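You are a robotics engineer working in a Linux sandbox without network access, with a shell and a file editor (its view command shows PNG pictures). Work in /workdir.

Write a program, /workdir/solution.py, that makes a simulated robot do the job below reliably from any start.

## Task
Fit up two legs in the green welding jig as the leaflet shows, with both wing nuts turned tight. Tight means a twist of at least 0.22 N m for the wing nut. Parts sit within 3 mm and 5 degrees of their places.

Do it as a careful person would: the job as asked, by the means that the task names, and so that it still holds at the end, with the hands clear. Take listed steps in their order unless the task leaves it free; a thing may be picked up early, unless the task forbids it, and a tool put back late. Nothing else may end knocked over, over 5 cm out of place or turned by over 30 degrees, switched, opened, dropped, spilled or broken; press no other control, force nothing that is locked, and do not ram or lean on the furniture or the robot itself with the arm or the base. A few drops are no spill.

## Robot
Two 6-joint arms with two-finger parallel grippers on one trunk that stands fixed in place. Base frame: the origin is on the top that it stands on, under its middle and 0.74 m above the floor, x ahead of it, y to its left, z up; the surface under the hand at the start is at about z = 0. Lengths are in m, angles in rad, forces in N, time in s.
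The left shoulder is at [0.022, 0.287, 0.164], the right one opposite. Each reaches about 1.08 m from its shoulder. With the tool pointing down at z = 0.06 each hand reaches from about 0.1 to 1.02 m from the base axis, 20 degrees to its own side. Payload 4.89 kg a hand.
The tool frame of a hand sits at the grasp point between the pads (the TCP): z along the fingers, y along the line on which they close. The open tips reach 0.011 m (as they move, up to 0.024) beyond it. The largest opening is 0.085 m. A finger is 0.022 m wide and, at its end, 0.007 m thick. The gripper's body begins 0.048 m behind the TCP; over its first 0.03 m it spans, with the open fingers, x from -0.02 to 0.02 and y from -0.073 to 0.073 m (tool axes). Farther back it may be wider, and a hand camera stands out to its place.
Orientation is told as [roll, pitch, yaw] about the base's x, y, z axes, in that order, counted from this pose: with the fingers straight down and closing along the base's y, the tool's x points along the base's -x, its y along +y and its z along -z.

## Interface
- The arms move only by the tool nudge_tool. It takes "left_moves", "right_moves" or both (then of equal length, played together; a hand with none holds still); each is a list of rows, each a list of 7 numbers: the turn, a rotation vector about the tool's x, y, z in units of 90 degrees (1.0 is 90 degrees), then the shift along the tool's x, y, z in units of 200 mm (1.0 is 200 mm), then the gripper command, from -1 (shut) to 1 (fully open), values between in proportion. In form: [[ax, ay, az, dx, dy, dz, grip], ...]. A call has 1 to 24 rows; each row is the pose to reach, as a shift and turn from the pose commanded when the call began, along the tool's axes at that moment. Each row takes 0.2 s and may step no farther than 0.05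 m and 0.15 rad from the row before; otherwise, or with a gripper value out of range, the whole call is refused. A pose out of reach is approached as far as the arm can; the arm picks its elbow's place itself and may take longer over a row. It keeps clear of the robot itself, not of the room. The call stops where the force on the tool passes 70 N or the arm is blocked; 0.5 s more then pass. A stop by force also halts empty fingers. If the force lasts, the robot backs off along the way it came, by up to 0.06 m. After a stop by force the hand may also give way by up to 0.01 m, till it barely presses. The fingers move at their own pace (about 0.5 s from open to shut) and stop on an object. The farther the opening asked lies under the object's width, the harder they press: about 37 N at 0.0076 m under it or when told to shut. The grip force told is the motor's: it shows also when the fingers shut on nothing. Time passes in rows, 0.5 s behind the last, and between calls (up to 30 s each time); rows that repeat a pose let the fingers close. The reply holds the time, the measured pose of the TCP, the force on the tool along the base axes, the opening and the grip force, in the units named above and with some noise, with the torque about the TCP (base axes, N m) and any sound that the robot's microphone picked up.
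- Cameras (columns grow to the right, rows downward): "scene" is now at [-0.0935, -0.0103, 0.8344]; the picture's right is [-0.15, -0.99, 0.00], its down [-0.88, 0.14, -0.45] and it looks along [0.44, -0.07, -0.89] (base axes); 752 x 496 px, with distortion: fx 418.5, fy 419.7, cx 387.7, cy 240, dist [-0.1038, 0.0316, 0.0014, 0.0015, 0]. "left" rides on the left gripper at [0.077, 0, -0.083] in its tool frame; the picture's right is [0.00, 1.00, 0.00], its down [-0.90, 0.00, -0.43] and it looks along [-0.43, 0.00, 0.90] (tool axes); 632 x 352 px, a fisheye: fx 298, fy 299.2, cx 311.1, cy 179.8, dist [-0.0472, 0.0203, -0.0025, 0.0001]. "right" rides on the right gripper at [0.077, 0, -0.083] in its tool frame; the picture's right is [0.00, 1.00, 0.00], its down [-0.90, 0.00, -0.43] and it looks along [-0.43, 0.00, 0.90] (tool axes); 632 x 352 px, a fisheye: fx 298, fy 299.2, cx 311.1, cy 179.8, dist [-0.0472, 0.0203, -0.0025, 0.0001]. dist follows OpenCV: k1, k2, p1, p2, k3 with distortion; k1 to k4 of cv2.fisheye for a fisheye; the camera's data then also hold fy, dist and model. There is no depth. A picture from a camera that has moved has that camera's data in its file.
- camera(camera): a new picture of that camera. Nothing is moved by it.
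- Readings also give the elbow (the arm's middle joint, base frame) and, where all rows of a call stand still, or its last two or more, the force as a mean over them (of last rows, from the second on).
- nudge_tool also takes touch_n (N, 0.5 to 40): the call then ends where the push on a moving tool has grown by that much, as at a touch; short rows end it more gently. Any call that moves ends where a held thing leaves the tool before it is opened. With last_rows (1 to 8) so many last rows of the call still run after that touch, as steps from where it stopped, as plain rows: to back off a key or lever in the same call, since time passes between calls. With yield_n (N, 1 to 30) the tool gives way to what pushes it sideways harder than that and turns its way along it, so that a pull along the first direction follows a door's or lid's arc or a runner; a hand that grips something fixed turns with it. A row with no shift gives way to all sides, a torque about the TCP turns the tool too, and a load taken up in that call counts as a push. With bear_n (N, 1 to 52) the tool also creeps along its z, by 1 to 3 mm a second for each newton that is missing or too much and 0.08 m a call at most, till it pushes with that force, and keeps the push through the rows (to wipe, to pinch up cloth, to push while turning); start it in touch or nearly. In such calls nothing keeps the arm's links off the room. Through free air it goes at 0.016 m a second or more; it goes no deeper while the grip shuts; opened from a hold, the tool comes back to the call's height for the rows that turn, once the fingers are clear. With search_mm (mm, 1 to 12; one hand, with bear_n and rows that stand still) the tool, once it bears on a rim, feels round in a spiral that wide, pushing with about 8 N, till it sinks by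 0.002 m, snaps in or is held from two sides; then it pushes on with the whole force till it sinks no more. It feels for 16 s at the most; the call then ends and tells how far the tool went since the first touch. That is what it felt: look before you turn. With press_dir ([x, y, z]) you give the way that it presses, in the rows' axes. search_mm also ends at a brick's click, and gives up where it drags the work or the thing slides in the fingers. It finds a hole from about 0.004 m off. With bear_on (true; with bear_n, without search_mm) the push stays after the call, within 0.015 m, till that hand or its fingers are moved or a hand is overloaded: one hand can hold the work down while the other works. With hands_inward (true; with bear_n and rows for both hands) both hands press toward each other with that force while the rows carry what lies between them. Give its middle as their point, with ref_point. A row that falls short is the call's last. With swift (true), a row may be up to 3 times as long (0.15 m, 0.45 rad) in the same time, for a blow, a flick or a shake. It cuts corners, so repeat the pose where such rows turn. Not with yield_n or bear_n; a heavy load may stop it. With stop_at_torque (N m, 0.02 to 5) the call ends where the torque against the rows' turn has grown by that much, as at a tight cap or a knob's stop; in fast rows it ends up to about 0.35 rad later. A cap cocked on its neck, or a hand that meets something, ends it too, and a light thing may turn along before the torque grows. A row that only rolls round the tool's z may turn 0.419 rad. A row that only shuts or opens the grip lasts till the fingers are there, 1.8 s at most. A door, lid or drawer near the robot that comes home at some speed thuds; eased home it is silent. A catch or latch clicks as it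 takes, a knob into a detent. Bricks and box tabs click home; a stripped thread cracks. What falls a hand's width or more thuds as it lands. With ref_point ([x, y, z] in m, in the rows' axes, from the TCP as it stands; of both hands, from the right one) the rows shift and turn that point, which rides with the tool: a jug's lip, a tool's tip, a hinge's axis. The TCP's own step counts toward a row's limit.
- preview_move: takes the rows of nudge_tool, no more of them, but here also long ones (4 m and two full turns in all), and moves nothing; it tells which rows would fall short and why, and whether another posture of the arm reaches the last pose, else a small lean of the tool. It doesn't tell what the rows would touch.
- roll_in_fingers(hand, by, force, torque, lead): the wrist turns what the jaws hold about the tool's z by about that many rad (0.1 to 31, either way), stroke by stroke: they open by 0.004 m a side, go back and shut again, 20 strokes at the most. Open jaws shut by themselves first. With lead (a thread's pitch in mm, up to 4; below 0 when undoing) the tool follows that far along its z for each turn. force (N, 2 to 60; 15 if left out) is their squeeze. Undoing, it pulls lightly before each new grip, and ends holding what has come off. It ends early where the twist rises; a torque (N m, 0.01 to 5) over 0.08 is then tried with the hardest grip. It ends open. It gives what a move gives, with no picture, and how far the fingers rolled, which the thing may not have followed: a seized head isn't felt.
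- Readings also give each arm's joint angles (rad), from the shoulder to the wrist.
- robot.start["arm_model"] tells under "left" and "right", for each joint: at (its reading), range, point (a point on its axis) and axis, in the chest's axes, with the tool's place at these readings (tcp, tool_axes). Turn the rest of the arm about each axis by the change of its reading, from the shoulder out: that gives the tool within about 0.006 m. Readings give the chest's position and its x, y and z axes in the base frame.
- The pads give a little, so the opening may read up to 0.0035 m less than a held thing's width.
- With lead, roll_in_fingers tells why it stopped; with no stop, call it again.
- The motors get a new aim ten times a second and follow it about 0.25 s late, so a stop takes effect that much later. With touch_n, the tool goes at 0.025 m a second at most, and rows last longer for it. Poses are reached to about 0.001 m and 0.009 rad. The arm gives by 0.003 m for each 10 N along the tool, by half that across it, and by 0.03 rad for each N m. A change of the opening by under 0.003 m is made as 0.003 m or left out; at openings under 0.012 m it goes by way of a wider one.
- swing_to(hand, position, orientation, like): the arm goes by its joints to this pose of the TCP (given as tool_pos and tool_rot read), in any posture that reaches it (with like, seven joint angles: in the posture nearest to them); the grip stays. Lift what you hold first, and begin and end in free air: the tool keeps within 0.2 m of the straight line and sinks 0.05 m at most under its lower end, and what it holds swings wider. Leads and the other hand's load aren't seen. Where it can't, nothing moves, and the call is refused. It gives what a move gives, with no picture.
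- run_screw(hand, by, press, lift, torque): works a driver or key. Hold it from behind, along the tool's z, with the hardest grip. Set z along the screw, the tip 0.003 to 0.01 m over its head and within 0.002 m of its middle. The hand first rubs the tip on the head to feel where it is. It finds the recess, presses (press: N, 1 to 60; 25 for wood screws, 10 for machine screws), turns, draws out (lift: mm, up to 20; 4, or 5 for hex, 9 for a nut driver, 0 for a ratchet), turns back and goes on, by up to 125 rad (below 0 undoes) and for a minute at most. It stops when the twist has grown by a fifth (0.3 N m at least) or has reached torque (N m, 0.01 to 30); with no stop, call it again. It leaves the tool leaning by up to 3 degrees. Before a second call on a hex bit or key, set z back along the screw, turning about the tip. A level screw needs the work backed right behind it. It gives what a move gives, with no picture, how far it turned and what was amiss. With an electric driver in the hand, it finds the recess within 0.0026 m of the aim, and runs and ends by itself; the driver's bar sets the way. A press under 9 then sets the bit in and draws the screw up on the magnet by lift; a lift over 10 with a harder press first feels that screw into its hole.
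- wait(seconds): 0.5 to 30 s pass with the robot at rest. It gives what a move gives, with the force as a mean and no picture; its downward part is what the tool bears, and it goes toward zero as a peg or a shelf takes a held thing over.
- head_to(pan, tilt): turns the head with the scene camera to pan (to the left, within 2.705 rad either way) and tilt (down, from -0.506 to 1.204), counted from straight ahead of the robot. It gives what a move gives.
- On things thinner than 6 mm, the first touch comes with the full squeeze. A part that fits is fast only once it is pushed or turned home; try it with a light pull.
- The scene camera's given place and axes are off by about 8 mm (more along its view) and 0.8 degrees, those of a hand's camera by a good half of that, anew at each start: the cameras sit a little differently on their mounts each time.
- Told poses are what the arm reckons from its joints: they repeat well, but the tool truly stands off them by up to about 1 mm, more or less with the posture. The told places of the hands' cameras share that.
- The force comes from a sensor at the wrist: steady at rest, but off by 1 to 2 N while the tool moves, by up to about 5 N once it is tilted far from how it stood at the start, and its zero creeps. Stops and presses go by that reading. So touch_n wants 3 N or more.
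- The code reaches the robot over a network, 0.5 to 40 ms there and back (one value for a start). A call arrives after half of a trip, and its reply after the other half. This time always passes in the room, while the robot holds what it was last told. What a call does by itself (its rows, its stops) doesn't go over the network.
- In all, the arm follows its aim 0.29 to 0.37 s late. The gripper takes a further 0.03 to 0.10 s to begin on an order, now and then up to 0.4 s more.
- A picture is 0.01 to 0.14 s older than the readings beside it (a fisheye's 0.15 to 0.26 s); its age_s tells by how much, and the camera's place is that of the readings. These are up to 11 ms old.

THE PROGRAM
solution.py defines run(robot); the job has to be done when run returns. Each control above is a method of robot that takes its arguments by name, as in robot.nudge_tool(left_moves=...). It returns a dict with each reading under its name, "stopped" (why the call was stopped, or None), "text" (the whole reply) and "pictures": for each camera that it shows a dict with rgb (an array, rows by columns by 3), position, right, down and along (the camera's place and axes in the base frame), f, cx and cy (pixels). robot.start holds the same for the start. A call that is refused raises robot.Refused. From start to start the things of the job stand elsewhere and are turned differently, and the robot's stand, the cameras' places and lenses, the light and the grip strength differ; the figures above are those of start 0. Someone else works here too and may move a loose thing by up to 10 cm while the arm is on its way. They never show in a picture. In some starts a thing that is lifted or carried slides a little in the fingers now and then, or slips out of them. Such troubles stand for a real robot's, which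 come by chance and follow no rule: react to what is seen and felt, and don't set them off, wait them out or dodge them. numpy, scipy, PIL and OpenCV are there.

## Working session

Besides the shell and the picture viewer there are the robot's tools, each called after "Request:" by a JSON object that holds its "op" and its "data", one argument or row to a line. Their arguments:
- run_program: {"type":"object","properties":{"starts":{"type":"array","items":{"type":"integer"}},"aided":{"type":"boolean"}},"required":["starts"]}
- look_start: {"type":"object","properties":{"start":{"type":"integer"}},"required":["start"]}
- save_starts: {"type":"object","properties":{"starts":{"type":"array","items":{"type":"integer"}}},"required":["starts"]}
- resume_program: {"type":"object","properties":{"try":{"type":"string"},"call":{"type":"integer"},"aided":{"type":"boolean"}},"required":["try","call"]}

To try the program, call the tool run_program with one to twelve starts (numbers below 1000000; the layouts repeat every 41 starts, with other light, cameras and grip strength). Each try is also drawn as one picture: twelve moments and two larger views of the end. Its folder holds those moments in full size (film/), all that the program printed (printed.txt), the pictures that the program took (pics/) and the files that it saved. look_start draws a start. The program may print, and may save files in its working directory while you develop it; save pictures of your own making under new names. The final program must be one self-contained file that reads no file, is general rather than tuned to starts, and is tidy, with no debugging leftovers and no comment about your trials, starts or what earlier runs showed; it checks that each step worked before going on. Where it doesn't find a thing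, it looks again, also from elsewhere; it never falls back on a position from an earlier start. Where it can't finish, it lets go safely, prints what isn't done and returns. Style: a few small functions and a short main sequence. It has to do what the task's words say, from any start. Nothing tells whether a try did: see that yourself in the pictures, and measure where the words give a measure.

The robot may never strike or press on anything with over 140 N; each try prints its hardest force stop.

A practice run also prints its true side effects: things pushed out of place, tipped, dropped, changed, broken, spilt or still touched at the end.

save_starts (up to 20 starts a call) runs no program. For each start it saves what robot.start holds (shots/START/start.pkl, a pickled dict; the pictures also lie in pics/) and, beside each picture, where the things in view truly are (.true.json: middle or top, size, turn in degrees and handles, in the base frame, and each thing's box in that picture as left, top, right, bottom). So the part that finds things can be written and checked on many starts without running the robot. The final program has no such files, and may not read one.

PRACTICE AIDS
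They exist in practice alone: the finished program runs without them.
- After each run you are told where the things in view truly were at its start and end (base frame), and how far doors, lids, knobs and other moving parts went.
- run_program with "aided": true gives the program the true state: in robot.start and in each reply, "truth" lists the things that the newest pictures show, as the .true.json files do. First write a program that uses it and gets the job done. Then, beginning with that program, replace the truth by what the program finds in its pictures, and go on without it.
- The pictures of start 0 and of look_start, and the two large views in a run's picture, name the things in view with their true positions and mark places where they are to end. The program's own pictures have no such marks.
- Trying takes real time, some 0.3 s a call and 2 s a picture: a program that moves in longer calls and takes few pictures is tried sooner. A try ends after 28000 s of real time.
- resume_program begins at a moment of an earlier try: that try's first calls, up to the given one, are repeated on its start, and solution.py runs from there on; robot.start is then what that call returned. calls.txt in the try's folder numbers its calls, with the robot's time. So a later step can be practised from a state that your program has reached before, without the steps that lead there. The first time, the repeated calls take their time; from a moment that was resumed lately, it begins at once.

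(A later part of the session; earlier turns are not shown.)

Request:
{"op": "run_program", "data": {
  "starts": [1,2,4,5,6,7],
  "aided": true
}}

```text
start 1: the program ran to its end; ended at 940 s after 487 calls; force stops 0; side effects: none; picture: runs/021_start1/film.png
truly, at the start (base frame, m): fixing plate middle [0.386, 0.35, 0.02], turned -100.0 degrees; short bar middle [0.352, 0.177, 0.008], turned -111.0 degrees; long bar middle [0.391, -0.25, 0.065], turned -89.0 degrees; clamp bridge middle [0.082, -0.159, 0.01], turned -75.0 degrees; fixing plate middle [0.371, 0.261, 0.02], turned -100.0 degrees; short bar middle [0.104, 0.249, 0.008], turned -53.0 degrees; short bar middle [0.247, 0.22, 0.008], turned -54.0 degrees; long bar middle [0.392, -0.31, 0.065], turned -89.0 degrees; clamp bridge middle [0.277, -0.298, 0.01], turned 154.0 degrees; wing nut middle [0.179, -0.351, 0.009], turned -20.0 degrees; wing nut middle [0.158, -0.238, 0.009], turned 101.0 degrees; leaflet middle [0.565, 0.051, 0.133], turned -86.0 degrees; post block middle [0.391, -0.28, 0.014], turned -89.0 degrees; plate stand middle [0.379, 0.305, 0.012], turned -100.0 degrees
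truly, at the end (base frame, m): fixing plate middle [0.293, 0.078, 0.026], turned 1.0 degrees; short bar middle [0.281, -0.04, 0.032], turned 169.0 degrees; short bar middle [0.33, 0.089, 0.032], turned 180.0 degrees; long bar middle [0.391, -0.25, 0.065], turned -89.0 degrees; clamp bridge middle [0.082, -0.159, 0.01], turned -75.0 degrees; fixing plate middle [0.292, -0.077, 0.026], turned 2.0 degrees; short bar middle [0.33, -0.089, 0.032], turned 0.0 degrees; short bar middle [0.28, 0.04, 0.032], turned 91.0 degrees; long bar middle [0.392, -0.31, 0.065], turned -89.0 degrees; clamp bridge middle [0.297, 0.007, 0.022], turned 0.0 degrees; wing nut middle [0.179, -0.351, 0.009], turned -20.0 degrees; wing nut middle [0.158, -0.238, 0.009], turned 101.0 degrees; leaflet middle [0.565, 0.051, 0.133], turned -86.0 degrees; plate stand middle [0.379, 0.305, 0.012], turned -100.0 degrees; post block middle [0.391, -0.28, 0.014], turned -89.0 degrees
gave up
fitted 6 t 939.5 calls 487

start 2: the program ran to its end; ended at 1574 s after 778 calls; force stops 0; side effects: none; picture: runs/021_start2/film.png
truly, at the start (base frame, m): fixing plate middle [0.379, 0.406, 0.02], turned -70.0 degrees; short bar middle [0.268, 0.429, 0.008], turned -99.0 degrees; short bar middle [0.192, 0.355, 0.008], turned -91.0 degrees; long bar middle [0.439, -0.2, 0.065], turned -84.0 degrees; clamp bridge middle [0.097, 0.022, 0.01], turned -93.0 degrees; fixing plate middle [0.41, 0.322, 0.02], turned -70.0 degrees; short bar middle [0.202, 0.208, 0.008], turned -115.0 degrees; short bar middle [0.249, 0.28, 0.008], turned -94.0 degrees; long bar middle [0.445, -0.259, 0.065], turned -84.0 degrees; clamp bridge middle [0.399, -0.386, 0.01], turned -55.0 degrees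; wing nut middle [0.198, -0.147, 0.009], turned 2.0 degrees; wing nut middle [0.248, -0.247, 0.009], turned 85.0 degrees; post block middle [0.442, -0.23, 0.014], turned -84.0 degrees; leaflet middle [0.622, 0.089, 0.133], turned -86.0 degrees; plate stand middle [0.394, 0.364, 0.012], turned -70.0 degrees
truly, at the end (base frame, m): fixing plate middle [0.344, 0.126, 0.026], turned -90.0 degrees; short bar middle [0.331, 0.09, 0.032], turned -90.0 degrees; short bar middle [0.38, -0.039, 0.032], turned 180.0 degrees; long bar middle [0.38, 0.01, 0.084], turned -90.0 degrees; clamp bridge middle [0.343, -0.028, 0.038], turned -45.0 degrees; fixing plate middle [0.343, -0.028, 0.026], turned -90.0 degrees; short bar middle [0.38, 0.139, 0.032], turned -180.0 degrees; short bar middle [0.331, 0.01, 0.032], turned -90.0 degrees; long bar middle [0.38, 0.089, 0.084], turned -90.0 degrees; clamp bridge middle [0.343, 0.126, 0.038], turned -135.0 degrees; wing nut middle [0.343, 0.127, 0.06], turned 88.0 degrees; wing nut middle [0.343, -0.027, 0.06], turned -97.0 degrees; plate stand middle [0.394, 0.364, 0.012], turned -70.0 degrees; post block middle [0.442, -0.231, 0.014], turned -84.0 degrees
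fitted 12 t 1573.8 calls 778

start 4: the program ran to its end; ended at 665 s after 355 calls; force stops 0; side effects: none; picture: runs/021_start4/film.png
truly, at the start (base frame, m): fixing plate middle [0.38, 0.311, 0.02], turned -62.0 degrees; short bar middle [0.198, 0.343, 0.008], turned -103.0 degrees; short bar middle [0.198, 0.248, 0.008], turned -103.0 degrees; long bar middle [0.417, -0.272, 0.065], turned -117.0 degrees; clamp bridge middle [0.454, -0.08, 0.01], turned -124.0 degrees; fixing plate middle [0.422, 0.231, 0.02], turned -62.0 degrees; short bar middle [0.162, 0.173, 0.008], turned -79.0 degrees; short bar middle [0.263, 0.196, 0.008], turned -109.0 degrees; long bar middle [0.39, -0.326, 0.065], turned -117.0 degrees; clamp bridge middle [0.253, -0.252, 0.01], turned 138.0 degrees; wing nut middle [0.255, -0.404, 0.009], turned -7.0 degrees; leaflet middle [0.649, -0.028, 0.133], turned -94.0 degrees; plate stand middle [0.401, 0.271, 0.012], turned -62.0 degrees; post block middle [0.403, -0.299, 0.014], turned -117.0 degrees
truly, at the end (base frame, m): fixing plate middle [0.34, -0.001, 0.039], turned -43.0 degrees; short bar middle [0.198, 0.343, 0.008], turned -103.0 degrees; short bar middle [0.198, 0.248, 0.008], turned -103.0 degrees; long bar middle [0.417, -0.272, 0.065], turned -117.0 degrees; clamp bridge middle [0.454, -0.08, 0.01], turned -124.0 degrees; fixing plate middle [0.422, 0.231, 0.02], turned -62.0 degrees; short bar middle [0.162, 0.173, 0.008], turned -79.0 degrees; short bar middle [0.263, 0.196, 0.008], turned -109.0 degrees; long bar middle [0.39, -0.326, 0.065], turned -117.0 degrees; clamp bridge middle [0.253, -0.252, 0.01], turned 138.0 degrees; wing nut middle [0.255, -0.404, 0.009], turned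 -7.0 degrees; wing nut middle [0.182, -0.446, 0.009], turned -131.0 degrees; post block middle [0.403, -0.299, 0.014], turned -117.0 degrees; leaflet middle [0.649, -0.028, 0.133], turned -94.0 degrees; plate stand middle [0.401, 0.271, 0.012], turned -62.0 degrees
gave up
fitted 0 t 664.6 calls 355

start 5: the program ran to its end; ended at 1388 s after 714 calls; force stops 0; side effects: none; picture: runs/021_start5/film.png
truly, at the start (base frame, m): fixing plate middle [0.321, 0.266, 0.02], turned -75.0 degrees; short bar middle [0.121, 0.178, 0.008], turned -69.0 degrees; short bar middle [0.223, 0.215, 0.008], turned -93.0 degrees; long bar middle [0.424, -0.246, 0.065], turned -107.0 degrees; clamp bridge middle [0.144, -0.178, 0.01], turned -161.0 degrees; fixing plate middle [0.344, 0.179, 0.02], turned -75.0 degrees; short bar middle [0.134, 0.057, 0.008], turned -104.0 degrees; short bar middle [0.148, -0.027, 0.008], turned -108.0 degrees; long bar middle [0.407, -0.303, 0.065], turned -107.0 degrees; clamp bridge middle [0.221, -0.413, 0.01], turned 99.0 degrees; wing nut middle [0.155, -0.244, 0.009], turned 141.0 degrees; wing nut middle [0.17, -0.305, 0.009], turned -139.0 degrees; leaflet middle [0.578, -0.142, 0.133], turned -89.0 degrees; post block middle [0.416, -0.275, 0.014], turned -107.0 degrees; plate stand middle [0.333, 0.222, 0.012], turned -75.0 degrees
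truly, at the end (base frame, m): fixing plate middle [0.293, -0.024, 0.026], turned 0.0 degrees; short bar middle [0.28, -0.14, 0.032], turned 90.0 degrees; short bar middle [0.281, -0.06, 0.032], turned -90.0 degrees; long bar middle [0.424, -0.246, 0.065], turned -107.0 degrees; clamp bridge middle [0.44, 0.479, 0.01], turned 0.0 degrees; fixing plate middle [0.293, -0.177, 0.026], turned -90.0 degrees; short bar middle [0.329, -0.19, 0.032], turned 83.0 degrees; short bar middle [0.33, -0.011, 0.032], turned -36.0 degrees; long bar middle [0.407, -0.303, 0.065], turned -107.0 degrees; clamp bridge middle [0.293, -0.024, 0.038], turned -135.0 degrees; wing nut middle [0.155, -0.244, 0.009], turned 141.0 degrees; wing nut middle [0.17, -0.305, 0.009], turned -139.0 degrees; plate stand middle [0.333, 0.222, 0.012], turned -75.0 degrees; post block middle [0.416, -0.275, 0.014], turned -107.0 degrees
gave up
fitted 7 t 1387.8 calls 714

start 6: the program ran to its end; ended at 2073 s after 1066 calls; force stops 0; side effects: none; picture: runs/021_start6/film.png
truly, at the start (base frame, m): fixing plate middle [0.408, 0.409, 0.02], turned -98.0 degrees; short bar middle [0.148, 0.302, 0.008], turned -126.0 degrees; short bar middle [0.186, 0.364, 0.008], turned -80.0 degrees; long bar middle [0.317, -0.168, 0.065], turned -109.0 degrees; clamp bridge middle [0.16, -0.115, 0.01], turned -66.0 degrees; fixing plate middle [0.396, 0.32, 0.02], turned -98.0 degrees; short bar middle [0.304, 0.296, 0.008], turned -103.0 degrees; short bar middle [0.199, 0.187, 0.008], turned -59.0 degrees; long bar middle [0.297, -0.225, 0.065], turned -109.0 degrees; clamp bridge middle [0.472, 0.115, 0.01], turned 140.0 degrees; wing nut middle [0.211, 0.057, 0.009], turned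 24.0 degrees; wing nut middle [0.385, -0.401, 0.009], turned 33.0 degrees; leaflet middle [0.652, 0.098, 0.133], turned -94.0 degrees; plate stand middle [0.402, 0.365, 0.012], turned -98.0 degrees; post block middle [0.307, -0.197, 0.014], turned -109.0 degrees
truly, at the end (base frame, m): fixing plate middle [0.343, 0.126, 0.026], turned 0.0 degrees; short bar middle [0.331, 0.01, 0.032], turned -90.0 degrees; short bar middle [0.38, -0.04, 0.032], turned -180.0 degrees; long bar middle [0.38, 0.009, 0.084], turned 0.0 degrees; clamp bridge middle [0.342, -0.028, 0.038], turned -45.0 degrees; fixing plate middle [0.343, -0.027, 0.026], turned -90.0 degrees; short bar middle [0.331, 0.09, 0.032], turned -90.0 degrees; short bar middle [0.38, 0.139, 0.032], turned 0.0 degrees; long bar middle [0.322, 0.025, 0.05], turned 165.0 degrees; clamp bridge middle [0.343, 0.126, 0.038], turned -135.0 degrees; wing nut middle [0.343, -0.027, 0.06], turned -28.0 degrees; wing nut middle [0.343, 0.127, 0.06], turned 145.0 degrees; plate stand middle [0.402, 0.365, 0.012], turned -98.0 degrees
fitted 12 t 2073.2 calls 1066

start 7: the program ran to its end; ended at 782 s after 417 calls; force stops 0; side effects: none; picture: runs/021_start7/film.png
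truly, at the start (base frame, m): fixing plate middle [0.366, 0.266, 0.02], turned -57.0 degrees; short bar middle [0.192, 0.404, 0.008], turned -94.0 degrees; short bar middle [0.141, 0.326, 0.008], turned -81.0 degrees; long bar middle [0.366, -0.264, 0.065], turned -101.0 degrees; clamp bridge middle [0.226, -0.206, 0.01], turned 158.0 degrees; fixing plate middle [0.414, 0.19, 0.02], turned -57.0 degrees; short bar middle [0.11, 0.233, 0.008], turned -104.0 degrees; short bar middle [0.234, 0.239, 0.008], turned -95.0 degrees; long bar middle [0.355, -0.323, 0.065], turned -101.0 degrees; clamp bridge middle [0.165, 0.021, 0.01], turned -19.0 degrees; wing nut middle [0.078, -0.165, 0.009], turned -11.0 degrees; wing nut middle [0.169, -0.386, 0.009], turned 178.0 degrees; leaflet middle [0.592, -0.045, 0.133], turned -90.0 degrees; plate stand middle [0.39, 0.228, 0.012], turned -57.0 degrees; post block middle [0.36, -0.294, 0.014], turned -101.0 degrees
truly, at the end (base frame, m): fixing plate middle [0.293, 0.077, 0.026], turned 0.0 degrees; short bar middle [0.33, 0.09, 0.032], turned 180.0 degrees; short bar middle [0.33, -0.09, 0.032], turned -180.0 degrees; long bar middle [0.366, -0.264, 0.065], turned -101.0 degrees; clamp bridge middle [0.293, -0.076, 0.038], turned 135.0 degrees; fixing plate middle [0.293, -0.078, 0.026], turned 0.0 degrees; short bar middle [0.28, -0.04, 0.032], turned -90.0 degrees; short bar middle [0.281, 0.04, 0.032], turned -90.0 degrees; long bar middle [0.355, -0.323, 0.065], turned -101.0 degrees; clamp bridge middle [0.293, 0.077, 0.038], turned 45.0 degrees; wing nut middle [0.334, -0.013, 0.02], turned 173.0 degrees; wing nut middle [0.169, -0.386, 0.009], turned 178.0 degrees; leaflet middle [0.592, -0.045, 0.133],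 turned -90.0 degrees; plate stand middle [0.39, 0.228, 0.012], turned -57.0 degrees; post block middle [0.36, -0.294, 0.014], turned -101.0 degrees
gave up
fitted 8 t 782.0 calls 417
```

```bash
cd /workdir; python3 tmp/sum.py 21
```

```text
== 021_start1
   #179 [-0.0032 -0.0882  0.4653] | 
   #179 short bar dropped for practice | short bar left 0 0.17 [0.56 0.46 0.  ] None [-0. -0. -1.]
   #282 [ 0.0475 -0.0503  0.3335] | 
   #282 short bar dropped for practice | short bar left 0 0.16 [0.44 0.48 0.  ] None [-0.  0. -1.]
   #379 [0.0097 0.0086 0.0252] | 
   #379 short bar dropped for practice | short bar left 0 0.25 [0.56 0.48 0.  ] None [ 0.  0. -1.]
   #470 [-0.0021 -0.0179  0.0586] | 
   #470 clamp bridge dropped for practice | clamp bridge right 0 0.15 [ 0.38 -0.48  0.  ] None [ 0.  0. 
   off 0.9 1.1 0.9 1.7 2.0 1.7
== 021_start2
   #507 [-0.0336 -0.0582  0.5895] | 
   #507 wing nut dropped for practice | wing nut right 0 0.12 [ 0.38 -0.44  0.  ] None [-0.  0. -1.]
   #642 SOUND gap 0.0238 0.1 heard: thud
   #643 [ 0.0476  0.0755 -0.5302] | 
   #643 long bar dropped for practice | long bar right 0 0.22 [ 0.4444 -0.2602  0.005 ] None [ 0. -0
   #700 SOUND gap 0.0238 0.0 heard: thud
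   #701 [ 0.0384  0.0231 -0.132 ] | 
   #701 long bar dropped for practice | long bar right 0 0.17 [ 0.4384 -0.2006  0.005 ] None [-0.  0
   off 1.2 0.9 0.2 0.2 0.3 0.5 1.1 0.9 1.7(13,0.41) 1.6(13,0.45) 0.7 1.6
== 021_start4
   #73 [-0.0143 -0.0106  0.0115] | 
   #73 fixing plate dropped for practice | fixing plate left 1 0.44 [0.3799 0.311  0.018 ] None [ 0.  0
   #129 fixing plate it was not found again | fixing plate left 1 0.44 [0.3799 0.311  0.018 ] None [ 0.  0
   #186 fixing plate it was not found again | fixing plate left 1 0.44 [0.3799 0.311  0.018 ] None [ 0.  0
   #241 fixing plate it was not found again | fixing plate left 1 0.44 [0.3799 0.311  0.018 ] None [ 0.  0
   #298 fixing plate it was not found again | fixing plate left 1 0.44 [0.3799 0.311  0.018 ] None [ 0.  0
   #355 fixing plate it was not found again | fixing plate left 1 0.44 [0.3799 0.311  0.018 ] None [ 0.  0
   off
== 021_start5
   #172 short bar it slipped from the fingers | short bar right 0 0.14 [ 0.38 -0.48  0.  ] None [ 0.  0. -1.
   #225 SOUND gap 0.0 30.8 heard: thud stopped in row 14 (right hand): the held thing left the tool; the commanded pose is now the measured one
   #225 short bar stopped in row 14 (right hand): the held thing left the tool; the commanded pose i | short bar right 0 1.12 [ 0.3299 -0.0124  0.0269] [ 0.4  -0.4
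   #318 short bar stopped in row 12 (left hand): the held thing left the tool; the commanded pose is | short bar left 0 0.77 [ 0.1333  0.0573 -0.    ] [0.4  0.46 0
   #391 [ 0.0332  0.0803 -0.082 ] | 
   #391 clamp bridge dropped for practice | clamp bridge right 0 0.1 [ 0.38 -0.48  0.  ] None [-0. -0. -
   #432 MEASURE clamp bridge 0.69 0.49 [ -1.8   0.4  -0.    0.    0.  -12.3]
   #435 clamp bridge the fingers did not close on it | clamp bridge left 0 0.12 [0.38 0.48 0.  ] None [-0.  0. -1.]
   #458 MEASURE clamp bridge 0.61 0.71 [-0.1 -0.1 -0.2 -3.6  4.3  1.1]
   #517 MEASURE clamp bridge 0.64 0.61 [ 0.3 -0.   0.   0.   0.   1.3]
   #520 clamp bridge the fingers did not close on it | clamp bridge left 8 3.55 [0.42 0.48 0.02] [0.42  0.47  0.011
   #543 MEASURE clamp bridge 0.66 0.44 [ -7.1  -1.3  -2.5 -21.8 -11.8  13.7]
   #546 clamp bridge the fingers did not close on it | clamp bridge left 0 0.38 [0.4137 0.4603 0.0018] [0.42 0.48 0
   #569 MEASURE clamp bridge 0.61 0.72 [-0.5 -0.1  0.4 -0.9 -1.3  0.8]
   #585 MEASURE clamp bridge 0.62 0.67 [ 1.  -0.2  0.  -0.  -0.   7. ]
   off 1.6 1.1 1.1 3.3 0.9 0.4 0.5 520.8
== 021_start6
   #303 clamp bridge it slipped from the fingers | clamp bridge left 0 0.15 [ 0.4719  0.1138 -0.    ] None [ 0.
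   #365 clamp bridge it did not go home | clamp bridge right 0 0.12 [ 0.1601 -0.1165  0.    ] None [-0
   #405 wing nut stopped in row 21 (right hand): the held thing left the tool; the commanded pose is | wing nut right 1 1.08 [ 0.3779 -0.3935  0.0084] [ 0.38 -0.4 
   #428 MEASURE wing nut 0.72 0.63 [  0.4  -0.4  -0.6 -18.4 -21.2  66.7]
   #431 wing nut the fingers did not close on it | wing nut right 1 0.48 [ 0.4396 -0.4452  0.0122] [ 0.44 -0.44
   #563 wing nut the fingers did not close on it | wing nut right 3 1.57 [0.2067 0.0659 0.0084] [ 0.3715 -0.391
   #589 wing nut the fingers did not close on it | wing nut right 3 1.68 [0.226  0.0449 0.0084] [ 0.4115 -0.411
   #615 wing nut the fingers did not close on it | wing nut right 3 1.64 [0.2179 0.0575 0.0084] [ 0.408  -0.42 
   #643 wing nut it slipped from the fingers | wing nut right 3 1.77 [0.2065 0.0747 0.0084] [ 0.48   -0.252
   off 0.7 0.8 1.5 0.6 0.5 1.2 0.3 0.6 1.6 2.4(13,0.63) 2.5(13,0.64) 2.4 1.4
== 021_start7
   #386 [ 0.002  -0.0094 -0.1204] | 
   #386 wing nut dropped for practice | wing nut right 0 0.16 [ 0.36 -0.48  0.  ] None [-0.  0. -1.]
   #411 wing nut it lies otherwise than it seemed | wing nut left 1 1.88 [ 0.3362 -0.001   0.0233] [0.42   0.448
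   #417 wing nut it lies otherwise than it seemed | wing nut left 4 2.81 [ 0.3335 -0.0011  0.0223] [0.42   0.448
   #417 wing nut no way to take it was found | wing nut left 4 2.81 [ 0.3335 -0.0011  0.0223] [0.42   0.448
   #417 wing nut no way to take it was found | wing nut left 4 2.81 [ 0.3335 -0.0011  0.0223] [0.42   0.448
   #417 wing nut no way to take it was found | wing nut left 4 2.81 [ 0.3335 -0.0011  0.0223] [0.42   0.448
   off 1.4 2.0 1.5 1.2 0.7 1.8 1.4 0.6
```

```bash
cd /workdir; ls; wc -l src/*.py dev/*.py; cat src/a_geo.py src/b_vis.py
```

```text
__pycache__
build.sh
dev
pics
runs
shots
solution.py
src
start0
tmp
   54 src/a_geo.py
  161 src/b_vis.py
  146 src/c_arm.py
  164 src/d_model.py
  158 src/e_cell.py
  134 src/f_plan.py
  264 src/g_act.py
   23 dev/base.py
   47 dev/e1.py
   25 dev/e2.py
   11 dev/e3.py
   24 dev/e4.py
    7 dev/e5.py
   42 dev/hook.py
 1260 total
"""Fit up two legs in the welding jig: plates, short bars, bridges, wing nuts, long bars."""
import contextlib
import functools
import itertools
from dataclasses import dataclass, replace

import cv2
import numpy as np
from numpy import pi
from numpy.linalg import inv, norm
from scipy.ndimage import map_coordinates
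from scipy.optimize import least_squares
from scipy.spatial.distance import cdist
from scipy.spatial.transform import Rotation

MM = 0.001


class Trouble(Exception):
    """A step did not work out."""


# ---------------------------------------------------------------- poses (4 x 4 matrices)

def pose(x=0.0, y=0.0, z=0.0, rx=0.0, ry=0.0, rz=0.0):
    """A shift, and a turn given as a rotation vector."""
    T = np.eye(4)
    T[:3, :3], T[:3, 3] = Rotation.from_rotvec([rx, ry, rz]).as_matrix(), (x, y, z)
    return T


def vector(T):
    """The six numbers that pose() would make T from."""
    return np.r_[T[:3, 3], Rotation.from_matrix(T[:3, :3]).as_rotvec()]


def apply(T, points):
    return np.asarray(points) @ T[:3, :3].T + T[:3, 3]


def heading(T):
    """Which way the frame's y axis points, as a turn about the vertical."""
    return np.arctan2(-T[0, 1], T[1, 1])


def apart(A, B):
    return norm(A[:2, 3] - B[:2, 3])


def raised(T, height):
    return pose(z=height) @ T


DOWN = pose(ry=pi)


# ---------------------------------------------------------------- pictures

GREY, GREEN, RED, WARM, ANY = range(5)
ANY_MIX = np.array([1, 0.4, 0.5], np.float32)


class View:
    """A picture with its camera. `error` is how the camera truly sits on its mount; `balls` hide what is behind."""

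    def __init__(self, picture, error=np.eye(4), balls=np.zeros((0, 4))):
        self.told = pose(*picture["position"])
        axes = np.transpose([picture["right"], picture["down"], picture["along"]])
        self.told[:3, :3] = Rotation.from_matrix(axes).as_matrix()
        self.pose, self.lens = self.told @ error, picture
        r, g, b = cv2.split(cv2.GaussianBlur(picture["rgb"].astype(np.float32), (0, 0), 0.7))
        light = cv2.GaussianBlur((r + g + b) / 3, (0, 0), 20) + 20
        self.layers = np.array([(r + g + b) / 3, 2 * g - r - b, r - g, r - b]) / light
        self.clear = np.ones(r.shape, np.uint8)
        if picture["model"] == "fisheye":
            self.clear = cv2.circle(self.clear * 0, (round(picture["cx"]), round(picture["cy"])), 305, 1, -1)
        centres = apply(inv(self.pose), balls[:, :3])
        for spot, size in zip(self.pixels(centres), picture["f"] * balls[:, 3] / norm(centres, axis=1)):
            cv2.circle(self.clear, (round(spot[0]), round(spot[1])), round(size) + 3, 0, -1)
        self.clear[:3] = self.clear[-3:] = self.clear[:, :3] = self.clear[:, -3:] = 0

    def pixels(self, points):
        """Columns and rows of points that are given in the camera's frame."""
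        x, y, z = np.moveaxis(points, -1, 0)
        k = self.lens["dist"]
        if self.lens["model"] == "fisheye":
            r = np.hypot(x, y) + 1e-9
            angle = np.minimum(np.arctan2(r, z), 1.4)
            scale = angle * np.polyval([*k[3::-1], 1], angle ** 2) / r
            u, v = x * scale, y * scale
        else:
            x, y = x / z, y / z
            r2 = x * x + y * y
            scale = np.polyval([k[4], k[1], k[0], 1], r2)
            u = x * scale + 2 * k[2] * x * y + k[3] * (r2 + 2 * x * x)
            v = y * scale + 2 * k[3] * x * y + k[2] * (r2 + 2 * y * y)
        return np.stack([u * self.lens["f"] + self.lens["cx"], v * self.lens["fy"] + self.lens["cy"]], -1)

    def shows(self, pixels):
        column, row = np.moveaxis(np.clip(pixels, 0, np.array(self.clear.shape[::-1]) - 1).astype(int), -1, 0)
        return self.clear[row, column] > 0

    def slopes(self, layer, xs, ys, height):
        """The edges of a layer as seen from above, for things at this height, and how well each spot is seen."""
        x, y = np.meshgrid(xs, ys, indexing="ij")
        points = apply(inv(self.pose), np.stack([x, y, np.full_like(x, height)], -1))
        pixels = self.pixels(points).astype(np.float32)
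        flats = [cv2.remap(image, pixels, None, cv2.INTER_LINEAR)
                 for image in (self.layers[:3] * ANY_MIX[:, None, None] if layer == ANY else self.layers[[layer]])]
        slope = np.array([cv2.Sobel(flat, -1, 0, 1) + 1j * cv2.Sobel(flat, -1, 1, 0) for flat in flats]) / 8
        slope = (slope ** 2).sum(0) if layer == ANY else slope[0]
        steep = (self.pose[2, 3] - height) / norm(points, axis=-1)
        return (slope / (abs(slope) + (0.001 if layer == ANY else 0.03)),
                cv2.erode(self.shows(pixels).astype(np.uint8), None) * steep ** 6)


def outline(corners, layer, facing=0, spacing=3.0, sign=1, closed=True):
    """Edge points along a flat polygon (mm), as rows: point, way along, way out, layer, sign, facing.

    The layer is higher inside the polygon (lower with sign -1); with ANY, all changes of colour count.
    With facing -1 a point counts only from a camera on the inner side of its edge.
    """
    corners, rows = np.array(corners, float), []
    normal = np.cross(corners, np.roll(corners, -1, 0)).sum(0)
    for a, b in list(zip(corners, np.roll(corners, -1, 0)))[:None if closed else -1]:
        along, count = (b - a) / norm(b - a), max(1, round(norm(b - a) / spacing) - 1)
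        out = np.cross(along, normal / norm(normal))
        rows += [[*(a + (b - a) * (k + 1) / (count + 1)) * MM, *along, *out, layer, sign, facing] for k in range(count)]
    return np.array(rows)


def rectangle(x0, x1, y0, y1, z):
    return [(x0, y0, z), (x1, y0, z), (x1, y1, z), (x0, y1, z)]


def circle(radius, z, count):
    return [(radius * np.cos(a), radius * np.sin(a), z) for a in np.arange(count) * 2 * pi / count]


def moved(T, edges):
    return np.c_[apply(T, edges[:, :3]), edges[:, 3:6] @ T[:3, :3].T, edges[:, 6:9] @ T[:3, :3].T, edges[:, 9:]]


def nearby_edges(view, edges, reach):
    """For model edges in the camera's frame: where the picture's edges lie, their normals and strengths."""
    points = edges[:, :3]
    at = view.pixels(points)
    along = view.pixels(points + edges[:, 3:6] * 1e-4) - at
    along /= norm(along, axis=1, keepdims=True) + 1e-12
    out = along[:, ::-1] * (1, -1)
    out *= np.sign(((view.pixels(points + edges[:, 6:9] * 1e-4) - at) * out).sum(1))[:, None]
    steps = np.arange(-reach - 1, reach + 1.1, 0.25)
    spots = at[:, None, None] + along[:, None, None] * [[[-1]], [[0]], [[1]]] + out[:, None, None] * steps[:, None]
    profiles = np.array([map_coordinates(layer, [spots[..., 1], spots[..., 0]], order=1).mean(1)
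                         for layer in view.layers])
    drops = profiles[..., :-6] - profiles[..., 6:]
    drops = np.array([*drops * edges[:, 10:11], norm(drops[:3] * ANY_MIX[:, None, None], axis=0)])
    drop = drops[edges[:, 9].astype(int), np.arange(len(edges))]
    best = (drop * (1 - 0.5 * (steps[3:-3] / (reach + 1)) ** 2)).argmax(1)
    strength = drop[np.arange(len(edges)), best] * (best > 0) * (best < drop.shape[1] - 1)
    counts = view.shows(at) & (edges[:, 11] * (points * edges[:, 6:9]).sum(1) <= 0)
    return counts, at + out * steps[best + 3, None], out, np.clip(strength / 0.08 - 0.3, 0, 1) * counts


def fit_edges(views, edges, place, spread, reaches=(6, 3, 2)):
    """Find the numbers n, each within about `spread` of 0, for which place(n, view) lays a model
    on the pictures' edges. Returns them with the share of the model that the pictures bear out."""
    def misses(n, found):
        return [((view.pixels(apply(place(n * spread, view), edges[:, :3])) - at) * out).sum(1) * weight
                for view, (_, at, out, weight) in zip(views, found)]

    def cost(n, found):
        miss = np.concatenate(misses(n, found))
        return np.r_[miss / (1 + (miss / (0.2 * reach)) ** 2) ** 0.4, n]

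    n = np.zeros(len(spread))
    for reach in reaches:
        found = [nearby_edges(view, moved(place(n * spread, view), edges), reach) for view in views]
        n = least_squares(cost, n, args=(found,), max_nfev=12).x
    good = sum((f[3] * (abs(miss) < f[3])).sum() for f, miss in zip(found, misses(n, found)))
    return n * spread, good / max(sum(f[0].sum() for f in found), len(edges) / 3)


def refine(views, edges, T, spread, reaches=(6, 3, 2)):
    """Adjust the pose T of a model to the pictures, by about `spread` along and about its own axes."""
    n, support = fit_edges(views, edges, lambda n, v: inv(v.pose) @ T @ pose(*n), np.array(spread), reaches)
    return T @ pose(*n), support


@functools.lru_cache(150)
def seen_from_above(views, layer, height, grid):
    """The slopes that several pictures agree on."""
    seen = [view.slopes(layer, np.arange(*grid[0]), np.arange(*grid[1]), height) for view in views]
    mean = sum(slope * weight for slope, weight in seen) / (sum(weight for _, weight in seen) + 0.005)
    return np.array([mean.real, mean.imag], np.float32)


def detect(views, edges, turns, area, cell=2 * MM, most=6):
    """The best matches of a model that is shifted and turned over area (x0, x1, y0, y1): [(score, pose)]."""
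    margin = int(np.hypot(edges[:, 0], edges[:, 1]).max() / cell) // 20 * 20 + 21
    grid = tuple((a - margin * cell, b + margin * cell, cell) for a, b in (area[:2], area[2:]))
    slopes = [seen_from_above(tuple(views), int(edge[9]), round(edge[2], 3), grid) for edge in edges]
    rows, columns = np.array(slopes[0].shape[1:]) - 2 * margin
    scores = np.zeros((len(turns), rows, columns), np.float32)
    for score, turn in zip(scores, turns):
        turned = moved(pose(rz=turn), edges)
        out = np.exp(1j * np.arctan2(turned[:, 7], turned[:, 6]))
        weights = np.where(edges[:, 9] == ANY, out ** 2, -out * edges[:, 10]) / len(edges)
        for (i, j), slope, weight in zip(margin + np.round(turned[:, :2] / cell).astype(int), slopes, weights):
            cv2.scaleAdd(slope[0, i:i + rows, j:j + columns], weight.real, score, score)
            cv2.scaleAdd(slope[1, i:i + rows, j:j + columns], weight.imag, score, score)
    best = scores.max(0)
    peaks = np.argwhere((best == cv2.dilate(best, np.ones((11, 11)))) & (best > 0.2))
    return sorted(((best[i, j], pose(area[0] + i * cell, area[2] + j * cell, rz=turns[scores[:, i, j].argmax()]))
                   for i, j in peaks), key=lambda match: -match[0])[:most]
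```

```bash
cd /workdir; cat src/c_arm.py src/d_model.py
```

```text
# ---------------------------------------------------------------- the arms

JOINT_LOW = np.array([-2.96, -1.65, 0.05, -1.15, 0.3, -3.06])
JOINT_HIGH = np.array([2.96, 1.95, 2.8, 4.76, 2.85, 3.06])
MAX_GAP = 0.0853
EMPTY = np.zeros((0, 4))


def finger_reach(gap):
    """How far the finger tips stand beyond the TCP at this opening."""
    return np.sqrt(0.0575 ** 2 - (gap / 2 - 0.00565) ** 2) - 0.033


def rod(a, b, radius, count):
    """Balls (x, y, z, radius) in a row from a to b."""
    return np.c_[np.linspace(a, b, count), np.full(count, radius)]


def placed(T, balls):
    return np.c_[apply(T, balls[:, :3]), balls[:, 3]]


@functools.cache
def hand_balls(gap):
    """The gripper with its camera, in the tool frame."""
    tip, balls = finger_reach(gap), []
    for side in (1, -1):
        for out, back, wide, radius in ((3.5, 3.5, 7.5, 3.5), (6.5, 13, 5, 6.5), (6.5, 26, 5, 6.5),
                                        (8, 46, 11, 8), (22, 50, 8, 9)):
            y, z = side * (gap / 2 + out * MM), tip - back * MM
            balls.append(rod((-wide * MM, y, z), (wide * MM, y, z), radius * MM, 3))
        balls.append(rod((0, side * (gap / 2 + 0.026), tip - 0.062), (0, side * 0.053, -0.07), 0.018, 2))
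    balls += [rod((0, -0.02, -0.07), (0, 0.02, -0.07), 0.025, 2), rod((0, 0, -0.115), (0, 0, -0.2), 0.042, 3),
              rod((-0.042, 0, -0.098), (0.08, 0, -0.096), 0.025, 4)]
    return np.vstack(balls)


def posture(side, T):
    """Joint angles and link balls of an arm (side 1 is left, -1 right) with its tool at T."""
    base, up = np.array([0.06, 0.42, 0.164]), np.array([0, 0, 1.0])
    mirror = np.array([1, side, 1])
    x, z = T[:3, 0] * mirror, T[:3, 2] * mirror
    wrist = T[:3, 3] * mirror - 0.242 * z
    dx, dy, _ = wrist - base
    swing = np.arctan2(dy, dx) + np.arcsin(min(1, 0.134 / np.hypot(dx, dy)))
    ahead, across = np.array([np.cos(swing), np.sin(swing), 0]), np.array([-np.sin(swing), np.cos(swing), 0])
    neck = np.cross(z, across) / (norm(np.cross(z, across)) + 1e-9)
    knuckle = wrist - 0.1 * neck + 0.134 * across
    out, high = (knuckle - base) @ ahead, (knuckle - base) @ up
    bend = np.arccos(np.clip((out ** 2 + high ** 2 - 0.425 ** 2 - 0.392 ** 2) / (2 * 0.425 * 0.392), -1, 1))
    lean = np.arctan2(out, high) - np.arctan2(0.392 * np.sin(bend), 0.425 + 0.392 * np.cos(bend))
    joints = np.array([-swing, lean, bend, lean + bend - np.arctan2(-neck[2], neck @ ahead),
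                       np.arccos(-z @ across), np.arctan2(x @ np.cross(z, neck), -x @ neck)])
    elbow = base + 0.425 * (np.sin(lean) * ahead + np.cos(lean) * up)
    balls = np.vstack([rod(base - 0.14 * up, base + 0.06 * up, 0.092, 4),
                       rod(base - 0.07 * across, base - 0.145 * across, 0.083, 3),
                       rod(base - 0.138 * across, elbow - 0.138 * across, 0.058, 8), rod(elbow, knuckle, 0.052, 8),
                       rod(knuckle - 0.134 * across, wrist, 0.05, 2)])
    balls[:, 1] *= side
    return joints, balls


class Arm:
    """One arm: its readings, and straight moves of its tool."""

    def __init__(self, robot, name):
        self.robot, self.name, self.side = robot, name, 1 if name == "left" else -1
        self.opening, self.lens_error, self.jig, self.load = MAX_GAP, np.eye(4), None, EMPTY
        self.park, self.away = pose(0.42, 0.47 * self.side, 0.37) @ DOWN, True
        self.fixtures, self.blocked = None, []
        self.read(robot.start)
        self.aim = self.tool

    def read(self, reply):
        self.tool = pose(*reply[self.name + "_tool_pos"])
        self.tool[:3, :3] = Rotation.from_euler("xyz", reply[self.name + "_tool_rot"]).as_matrix() @ DOWN[:3, :3]
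        self.gap, self.force = reply[self.name + "_finger_gap"], np.array(reply[self.name + "_force"])
        self.torque, self.stopped = np.array(reply[self.name + "_wrist_torque"]), reply["stopped"]

    def nudge(self, steps, **options):
        """Play shifts and turns that count from the present aim."""
        grip = float(np.clip(2 * self.opening / MAX_GAP - 1, -1, 1))
        rows = [[*(step[3:] / (pi / 2)), *(step[:3] / 0.2), grip] for step in np.array(steps, float)]
        try:
            self.read(self.robot.nudge_tool(**{self.name + "_moves": rows}, **options))
        except self.robot.Refused as refusal:
            raise Trouble(f"a move was refused ({refusal})") from None
        self.aim = self.tool if self.stopped or "bear_n" in options else self.aim @ pose(*steps[-1])

    def follow(self, poses, **options):
        """Go through closely spaced poses; True if the last was reached."""
        while poses:
            steps = [vector(inv(self.aim) @ T) for T in poses[:24]]
            count = next((k for k, step in enumerate(steps) if norm(step[3:]) > 2.6), len(steps))
            self.nudge(steps[:count], **options)
            miss, poses = vector(inv(poses[count - 1]) @ self.tool), poses[count:]
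            if self.stopped or norm(miss[:3]) > 4 * MM or norm(miss[3:]) > 0.04:
                self.aim = self.tool
                return False
            self.aim = self.aim @ pose(*miss * (0.3 if norm(miss[:3]) < 1.2 * MM else 0.8))
        return True

    def move(self, goal, step=0.03, spin=0.12, **options):
        return self.follow(between(self.aim, goal, step, spin), **options)

    def stay(self, rows, **options):
        self.nudge(np.zeros((rows, 6)), **options)

    def grip(self, opening):
        self.opening = opening
        self.stay(2)

    def rest(self, seconds=0.5):
        self.read(self.robot.wait(seconds=seconds))

    def look(self):
        self.rest()
        fingers = hand_balls(self.gap)
        return View(self.robot.camera(camera=self.name)["pictures"][self.name], self.lens_error,
                    placed(self.tool, fingers[fingers[:, 2] > -0.075]))


def between(A, B, step=0.03, spin=0.12):
    """Poses along the straight line from A to B, without A."""
    way = vector(inv(A) @ B)
    count = int(max(norm(way[:3]) / step, norm(way[3:]) / spin)) + 1
    return [A @ pose(*way * k / count) for k in range(1, count + 1)]


def swing(side, A, B):
    """Poses from A to B that take the wrist round the arm's base and keep the last joint within its range."""
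    def polar(T):
        x, y, _ = T[:3, 3] - 0.242 * T[:3, 2] - (0.06, 0.42 * side, 0)
        angle = np.arctan2(y, x)
        return np.array([np.hypot(x, y), angle, T[2, 3], posture(side, T)[0][5], *(pose(rz=-angle) @ T)[:3, 2]])

    a, b, poses = polar(A), polar(B), []
    count = int(max(norm(vector(inv(A) @ B)[:3]) / 0.036, (abs(b - a)[[1, 3]].sum() + norm((b - a)[4:])) / 0.13)) + 1
    for radius, angle, z, roll, *way in np.linspace(a, b, count + 1)[1:-1]:
        lean = Rotation.align_vectors([way], [(0, 0, -1)])[0].as_rotvec()
        T = pose(0.06, 0.42 * side, rz=angle) @ pose(radius, 0, 0, *lean) @ DOWN @ pose(z=0.242)
        T[2, 3] = z
        poses.append(T @ pose(rz=side * (posture(side, T)[0][5] - roll)))
    return [*poses, B]


# ---------------------------------------------------------------- the jig and its parts (figures in mm)

def box(x0, x1, y0, y1, z0, z1, turn=np.eye(4)):
    """A box as the pose of its middle and its half sizes."""
    low, high = np.array([x0, y0, z0]) * MM, np.array([x1, y1, z1]) * MM
    return turn @ pose(*(low + high) / 2), (high - low) / 2


def block(length, width, height):
    return box(-length / 2, length / 2, -width / 2, width / 2, 0, height)


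def face(length, width, z, layer, spacing):
    return outline(rectangle(-length / 2, length / 2, -width / 2, width / 2, z), layer, spacing=spacing)


def spot(x=0, y=0, z=0, degrees=0):
    return pose(x * MM, y * MM, z * MM, rz=np.radians(degrees))


def jig_edges():
    edges = [outline(rectangle(-77.3, 77.3, -154.8, 154.8, 12), GREEN, -1, 8)]
    for s in (1, -1):
        edges += [outline(rectangle(-13.5, 24.5, 58 * s, 96 * s, 24), RED, -1, 4),
                  outline(rectangle(-46, -25.2, 31.8 * s, 48.4 * s, 24), RED, 0, 5),
                  outline(rectangle(34.4, 51.1, 107.6 * s, 128.4 * s, 24), RED, 0, 5)]
    return np.vstack(edges)


def jig_boxes():
    boxes = [block(155, 310, 12)]
    for s in (1, -1):
        boxes += [box(x0, x1, *sorted((y0 * s, y1 * s)), 0, top) for x0, x1, y0, y1, top in (
            (33, 58, 24, 50, 54), (-52, -25, 25, 55, 32), (28, 58, 107, 135, 32), (-14, 25, 58, 96, 24),
            (-29, -15, 97, 111, 30), (1, 10, 72, 82, 57), (22, 52, 30, 61, 29))]
    return boxes


def wing_edges():
    wing = [(8, 3), (16, 6), (20, 15), (18.6, 21.5), (15.5, 23.3), (12.5, 22), (7.5, 12)]
    return np.vstack([outline([(-1.6, s * r, h) for r, h in wing], GREY, 0, 2, closed=False) for s in (1, -1)])


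def nut_top_edges():
    hub = outline(circle(8.2, 11, 20), GREY)
    return np.vstack([hub[abs(hub[:, 0]) > 2.5 * MM], outline(circle(4.5, 11, 10), GREY, sign=-1),
                      *(outline(rectangle(-1.9, 1.9, 12 * s, 19 * s, 22), GREY, spacing=2) for s in (1, -1))])


def bridge_side_edges():
    half = [(60, 20), (60, 12), (28.5, 12), (28.5, 7), (24, 0), (16, 0), (16, 12)]
    return outline([(s * x, 11, z) for s in (1, -1) for x, z in half[::s]], RED, spacing=4)


def bridge_feet_edges():
    return np.vstack([outline(rectangle(x0 * s, x1 * s, -11, 11, z), RED, spacing=5)
                      for x0, x1, z in ((16, 24, 0), (29, 60, 12)) for s in (1, -1)])


@dataclass(eq=False)
class Rest:
    """A way of lying: the pose over a spot on the table, the edges that then show, the equal turns in a full one,
    how unsure a sighting is along and about the thing's own axes, and the lean from which it can tip into it."""
    pose: np.ndarray
    edges: np.ndarray
    turns: int
    play: tuple = (0.002, 0.002, 0.0001, 0.001, 0.001, 0.15)
    lean: np.ndarray = None

    def perched(self, T=np.eye(4)):
        """The same side up, but raised and tipped by T, on a ground of any colour."""
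        edges = self.edges.copy()
        edges[edges[:, 9] == GREY, 9] = ANY
        return Rest(T @ self.pose, edges, 1, (0.002, 0.002, 0.002, 0.05, 0.05, 0.05))


@dataclass(eq=False)
class Grip:
    """The point to pinch with y along the closing line, the width there, and how far the tips go beyond it;
    whether it serves in the jig, how steep the closing line may end, and faces that the tips must stay above."""
    frame: np.ndarray
    width: float
    bite: float
    places: bool = True
    slope: float = 0.3
    floors: tuple = ()


@dataclass(eq=False)
class Kind:
    """A thing's frame is at the middle of its underside as it stands in the jig. That is its first rest,
    and from each further side up it can be turned to the one before."""
    name: str
    count: int
    boxes: list
    rests: list
    grips: tuple = ()


@dataclass(eq=False)
class Thing:
    kind: Kind
    rest: Rest
    pose: np.ndarray
    lost: bool = False
    tight: bool = False

    @property
    def top(self):
        return apply(self.pose, self.rest.edges[:, :3].mean(0))

    @property
    def perched(self):
        return self.rest not in self.kind.rests

    @property
    def way_up(self):
        """The rests on the table from the one with this side up to the upright one."""
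        rests = self.kind.rests
        return rests[np.argmax([rest.pose[2, :3] @ self.pose[2, :3] for rest in rests])::-1]


UPRIGHT, LYING = np.eye(4), pose(ry=pi / 2)
JIG = Kind("jig", 1, jig_boxes(), [Rest(UPRIGHT, jig_edges(), 1)])
LEAFLET = Kind("leaflet", 1, [box(0, 60, -212, 212, 0, 300, pose(ry=0.47)), box(110, 200, -212, 212, 0, 220)],
               [Rest(UPRIGHT, outline([(50, 210, 98), (0, 210, 0), (0, -210, 0), (50, -210, 98)], GREY, 0, 16,
                                      closed=False), 1)])
STAND = Kind("plate stand", 1, [block(150, 60, 8), block(110, 20, 23)], [])
BLOCK = Kind("post block", 1, [block(120, 56, 28)], [Rest(UPRIGHT, face(120, 56, 28, WARM, 6), 2)])
PLATE = Kind("fixing plate", 2, [block(56, 56, 3)],
             [Rest(spot(z=z), face(56, 56, 3, GREY, 5), 4) for z in (0, 18)],
             tuple(Grip(spot(z=1.5, degrees=turn), 56 * MM, 8 * MM) for turn in (0, 90)))
SHORT_BAR = Kind("short bar", 4, [block(77, 16, 16)], [Rest(UPRIGHT, face(77, 16, 16, GREY, 4), 2)],
                 (*(Grip(spot(x, z=8), 16 * MM, 3.5 * MM, x == 0) for x in (0, 22, -22)),
                  Grip(spot(z=8, degrees=90), 77 * MM, 5 * MM, False)))
BRIDGE = Kind("clamp bridge", 2, [block(120, 22, 20)],
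              [Rest(UPRIGHT, face(120, 22, 20, RED, 5), 2, lean=spot(y=-11) @ pose(rx=0.54) @ spot(y=11)),
               Rest(spot(y=10, z=11) @ pose(rx=pi / 2), bridge_side_edges(), 1,
                    (0.002, 0.0001, 0.002, 0.001, 0.06, 0.001)),
               Rest(spot(z=20) @ pose(rx=pi), bridge_feet_edges(), 2)],
              (*(Grip(spot(x, z=16.5), 22 * MM, 4.5 * MM, x == 0) for x in (0, 22, -22, 42, -42)),
               *(Grip(spot(x, 9, 16) @ pose(rx=pi / 2), 8 * MM, 2.5 * MM, False, 0.9) for x in (0, 45, -45)),
               Grip(spot(y=7, z=7, degrees=90), 57 * MM, 4 * MM, False, floors=(spot(z=12) @ DOWN,))))
NUT = Kind("wing nut", 2, [block(17, 17, 12), box(-3, 3, -20, 20, 3, 23.5)],
           [Rest(UPRIGHT, nut_top_edges(), 2),
            Rest(spot(-12, z=8.4) @ LYING, wing_edges(), 1, (0.0001, 0.002, 0.002, 0.08, 0.005, 0.2))],
           (Grip(spot(z=7, degrees=90), 16.8 * MM, 4 * MM), Grip(spot(4, z=15), 40 * MM, 3.2 * MM, False),
            Grip(spot(-6.9, z=5.6) @ pose(rx=pi / 2), 11.2 * MM, 1.6 * MM, False),
            *(Grip(spot(y=-3.2 * s, z=11.8) @ pose(rx=-0.7 * s), 35.5 * MM, 6 * MM, False) for s in (1, -1))))
LONG_BAR = Kind("long bar", 2, [block(16, 16, 120)],
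                [Rest(UPRIGHT, face(15, 15, 120, ANY, 2), 4),
                 Rest(spot(-60, z=8) @ LYING, moved(spot(z=60) @ inv(LYING), face(120, 16, 8, GREY, 4)), 2,
                      (0.0001, 0.002, 0.002, 0.03, 0.001, 0.001)),
                 Rest(spot(z=5), face(15, 15, 120, ANY, 2), 4)],
                (*(Grip(spot(z=106, degrees=turn), 16 * MM, 12 * MM) for turn in (0, 90)),
                 *(Grip(spot(z=z), 16 * MM, 4 * MM, False) for z in (60, 14))))

STEPS = [*((PLATE, spot(5.5, 77 * s, 24)) for s in (1, -1)),
         *((SHORT_BAR, place) for s in (1, -1) for place in (spot(-6.7, 40 * s, 24), spot(42.5, 89.2 * s, 24, 90))),
         *((BRIDGE, spot(5.5, 77 * s, 27.7, 45 * s)) for s in (1, -1)),
         *((NUT, spot(5.5, 77 * s, 47.7)) for s in (1, -1)),
         *((LONG_BAR, spot(42.5, 40 * s, 24)) for s in (1, -1))]
```

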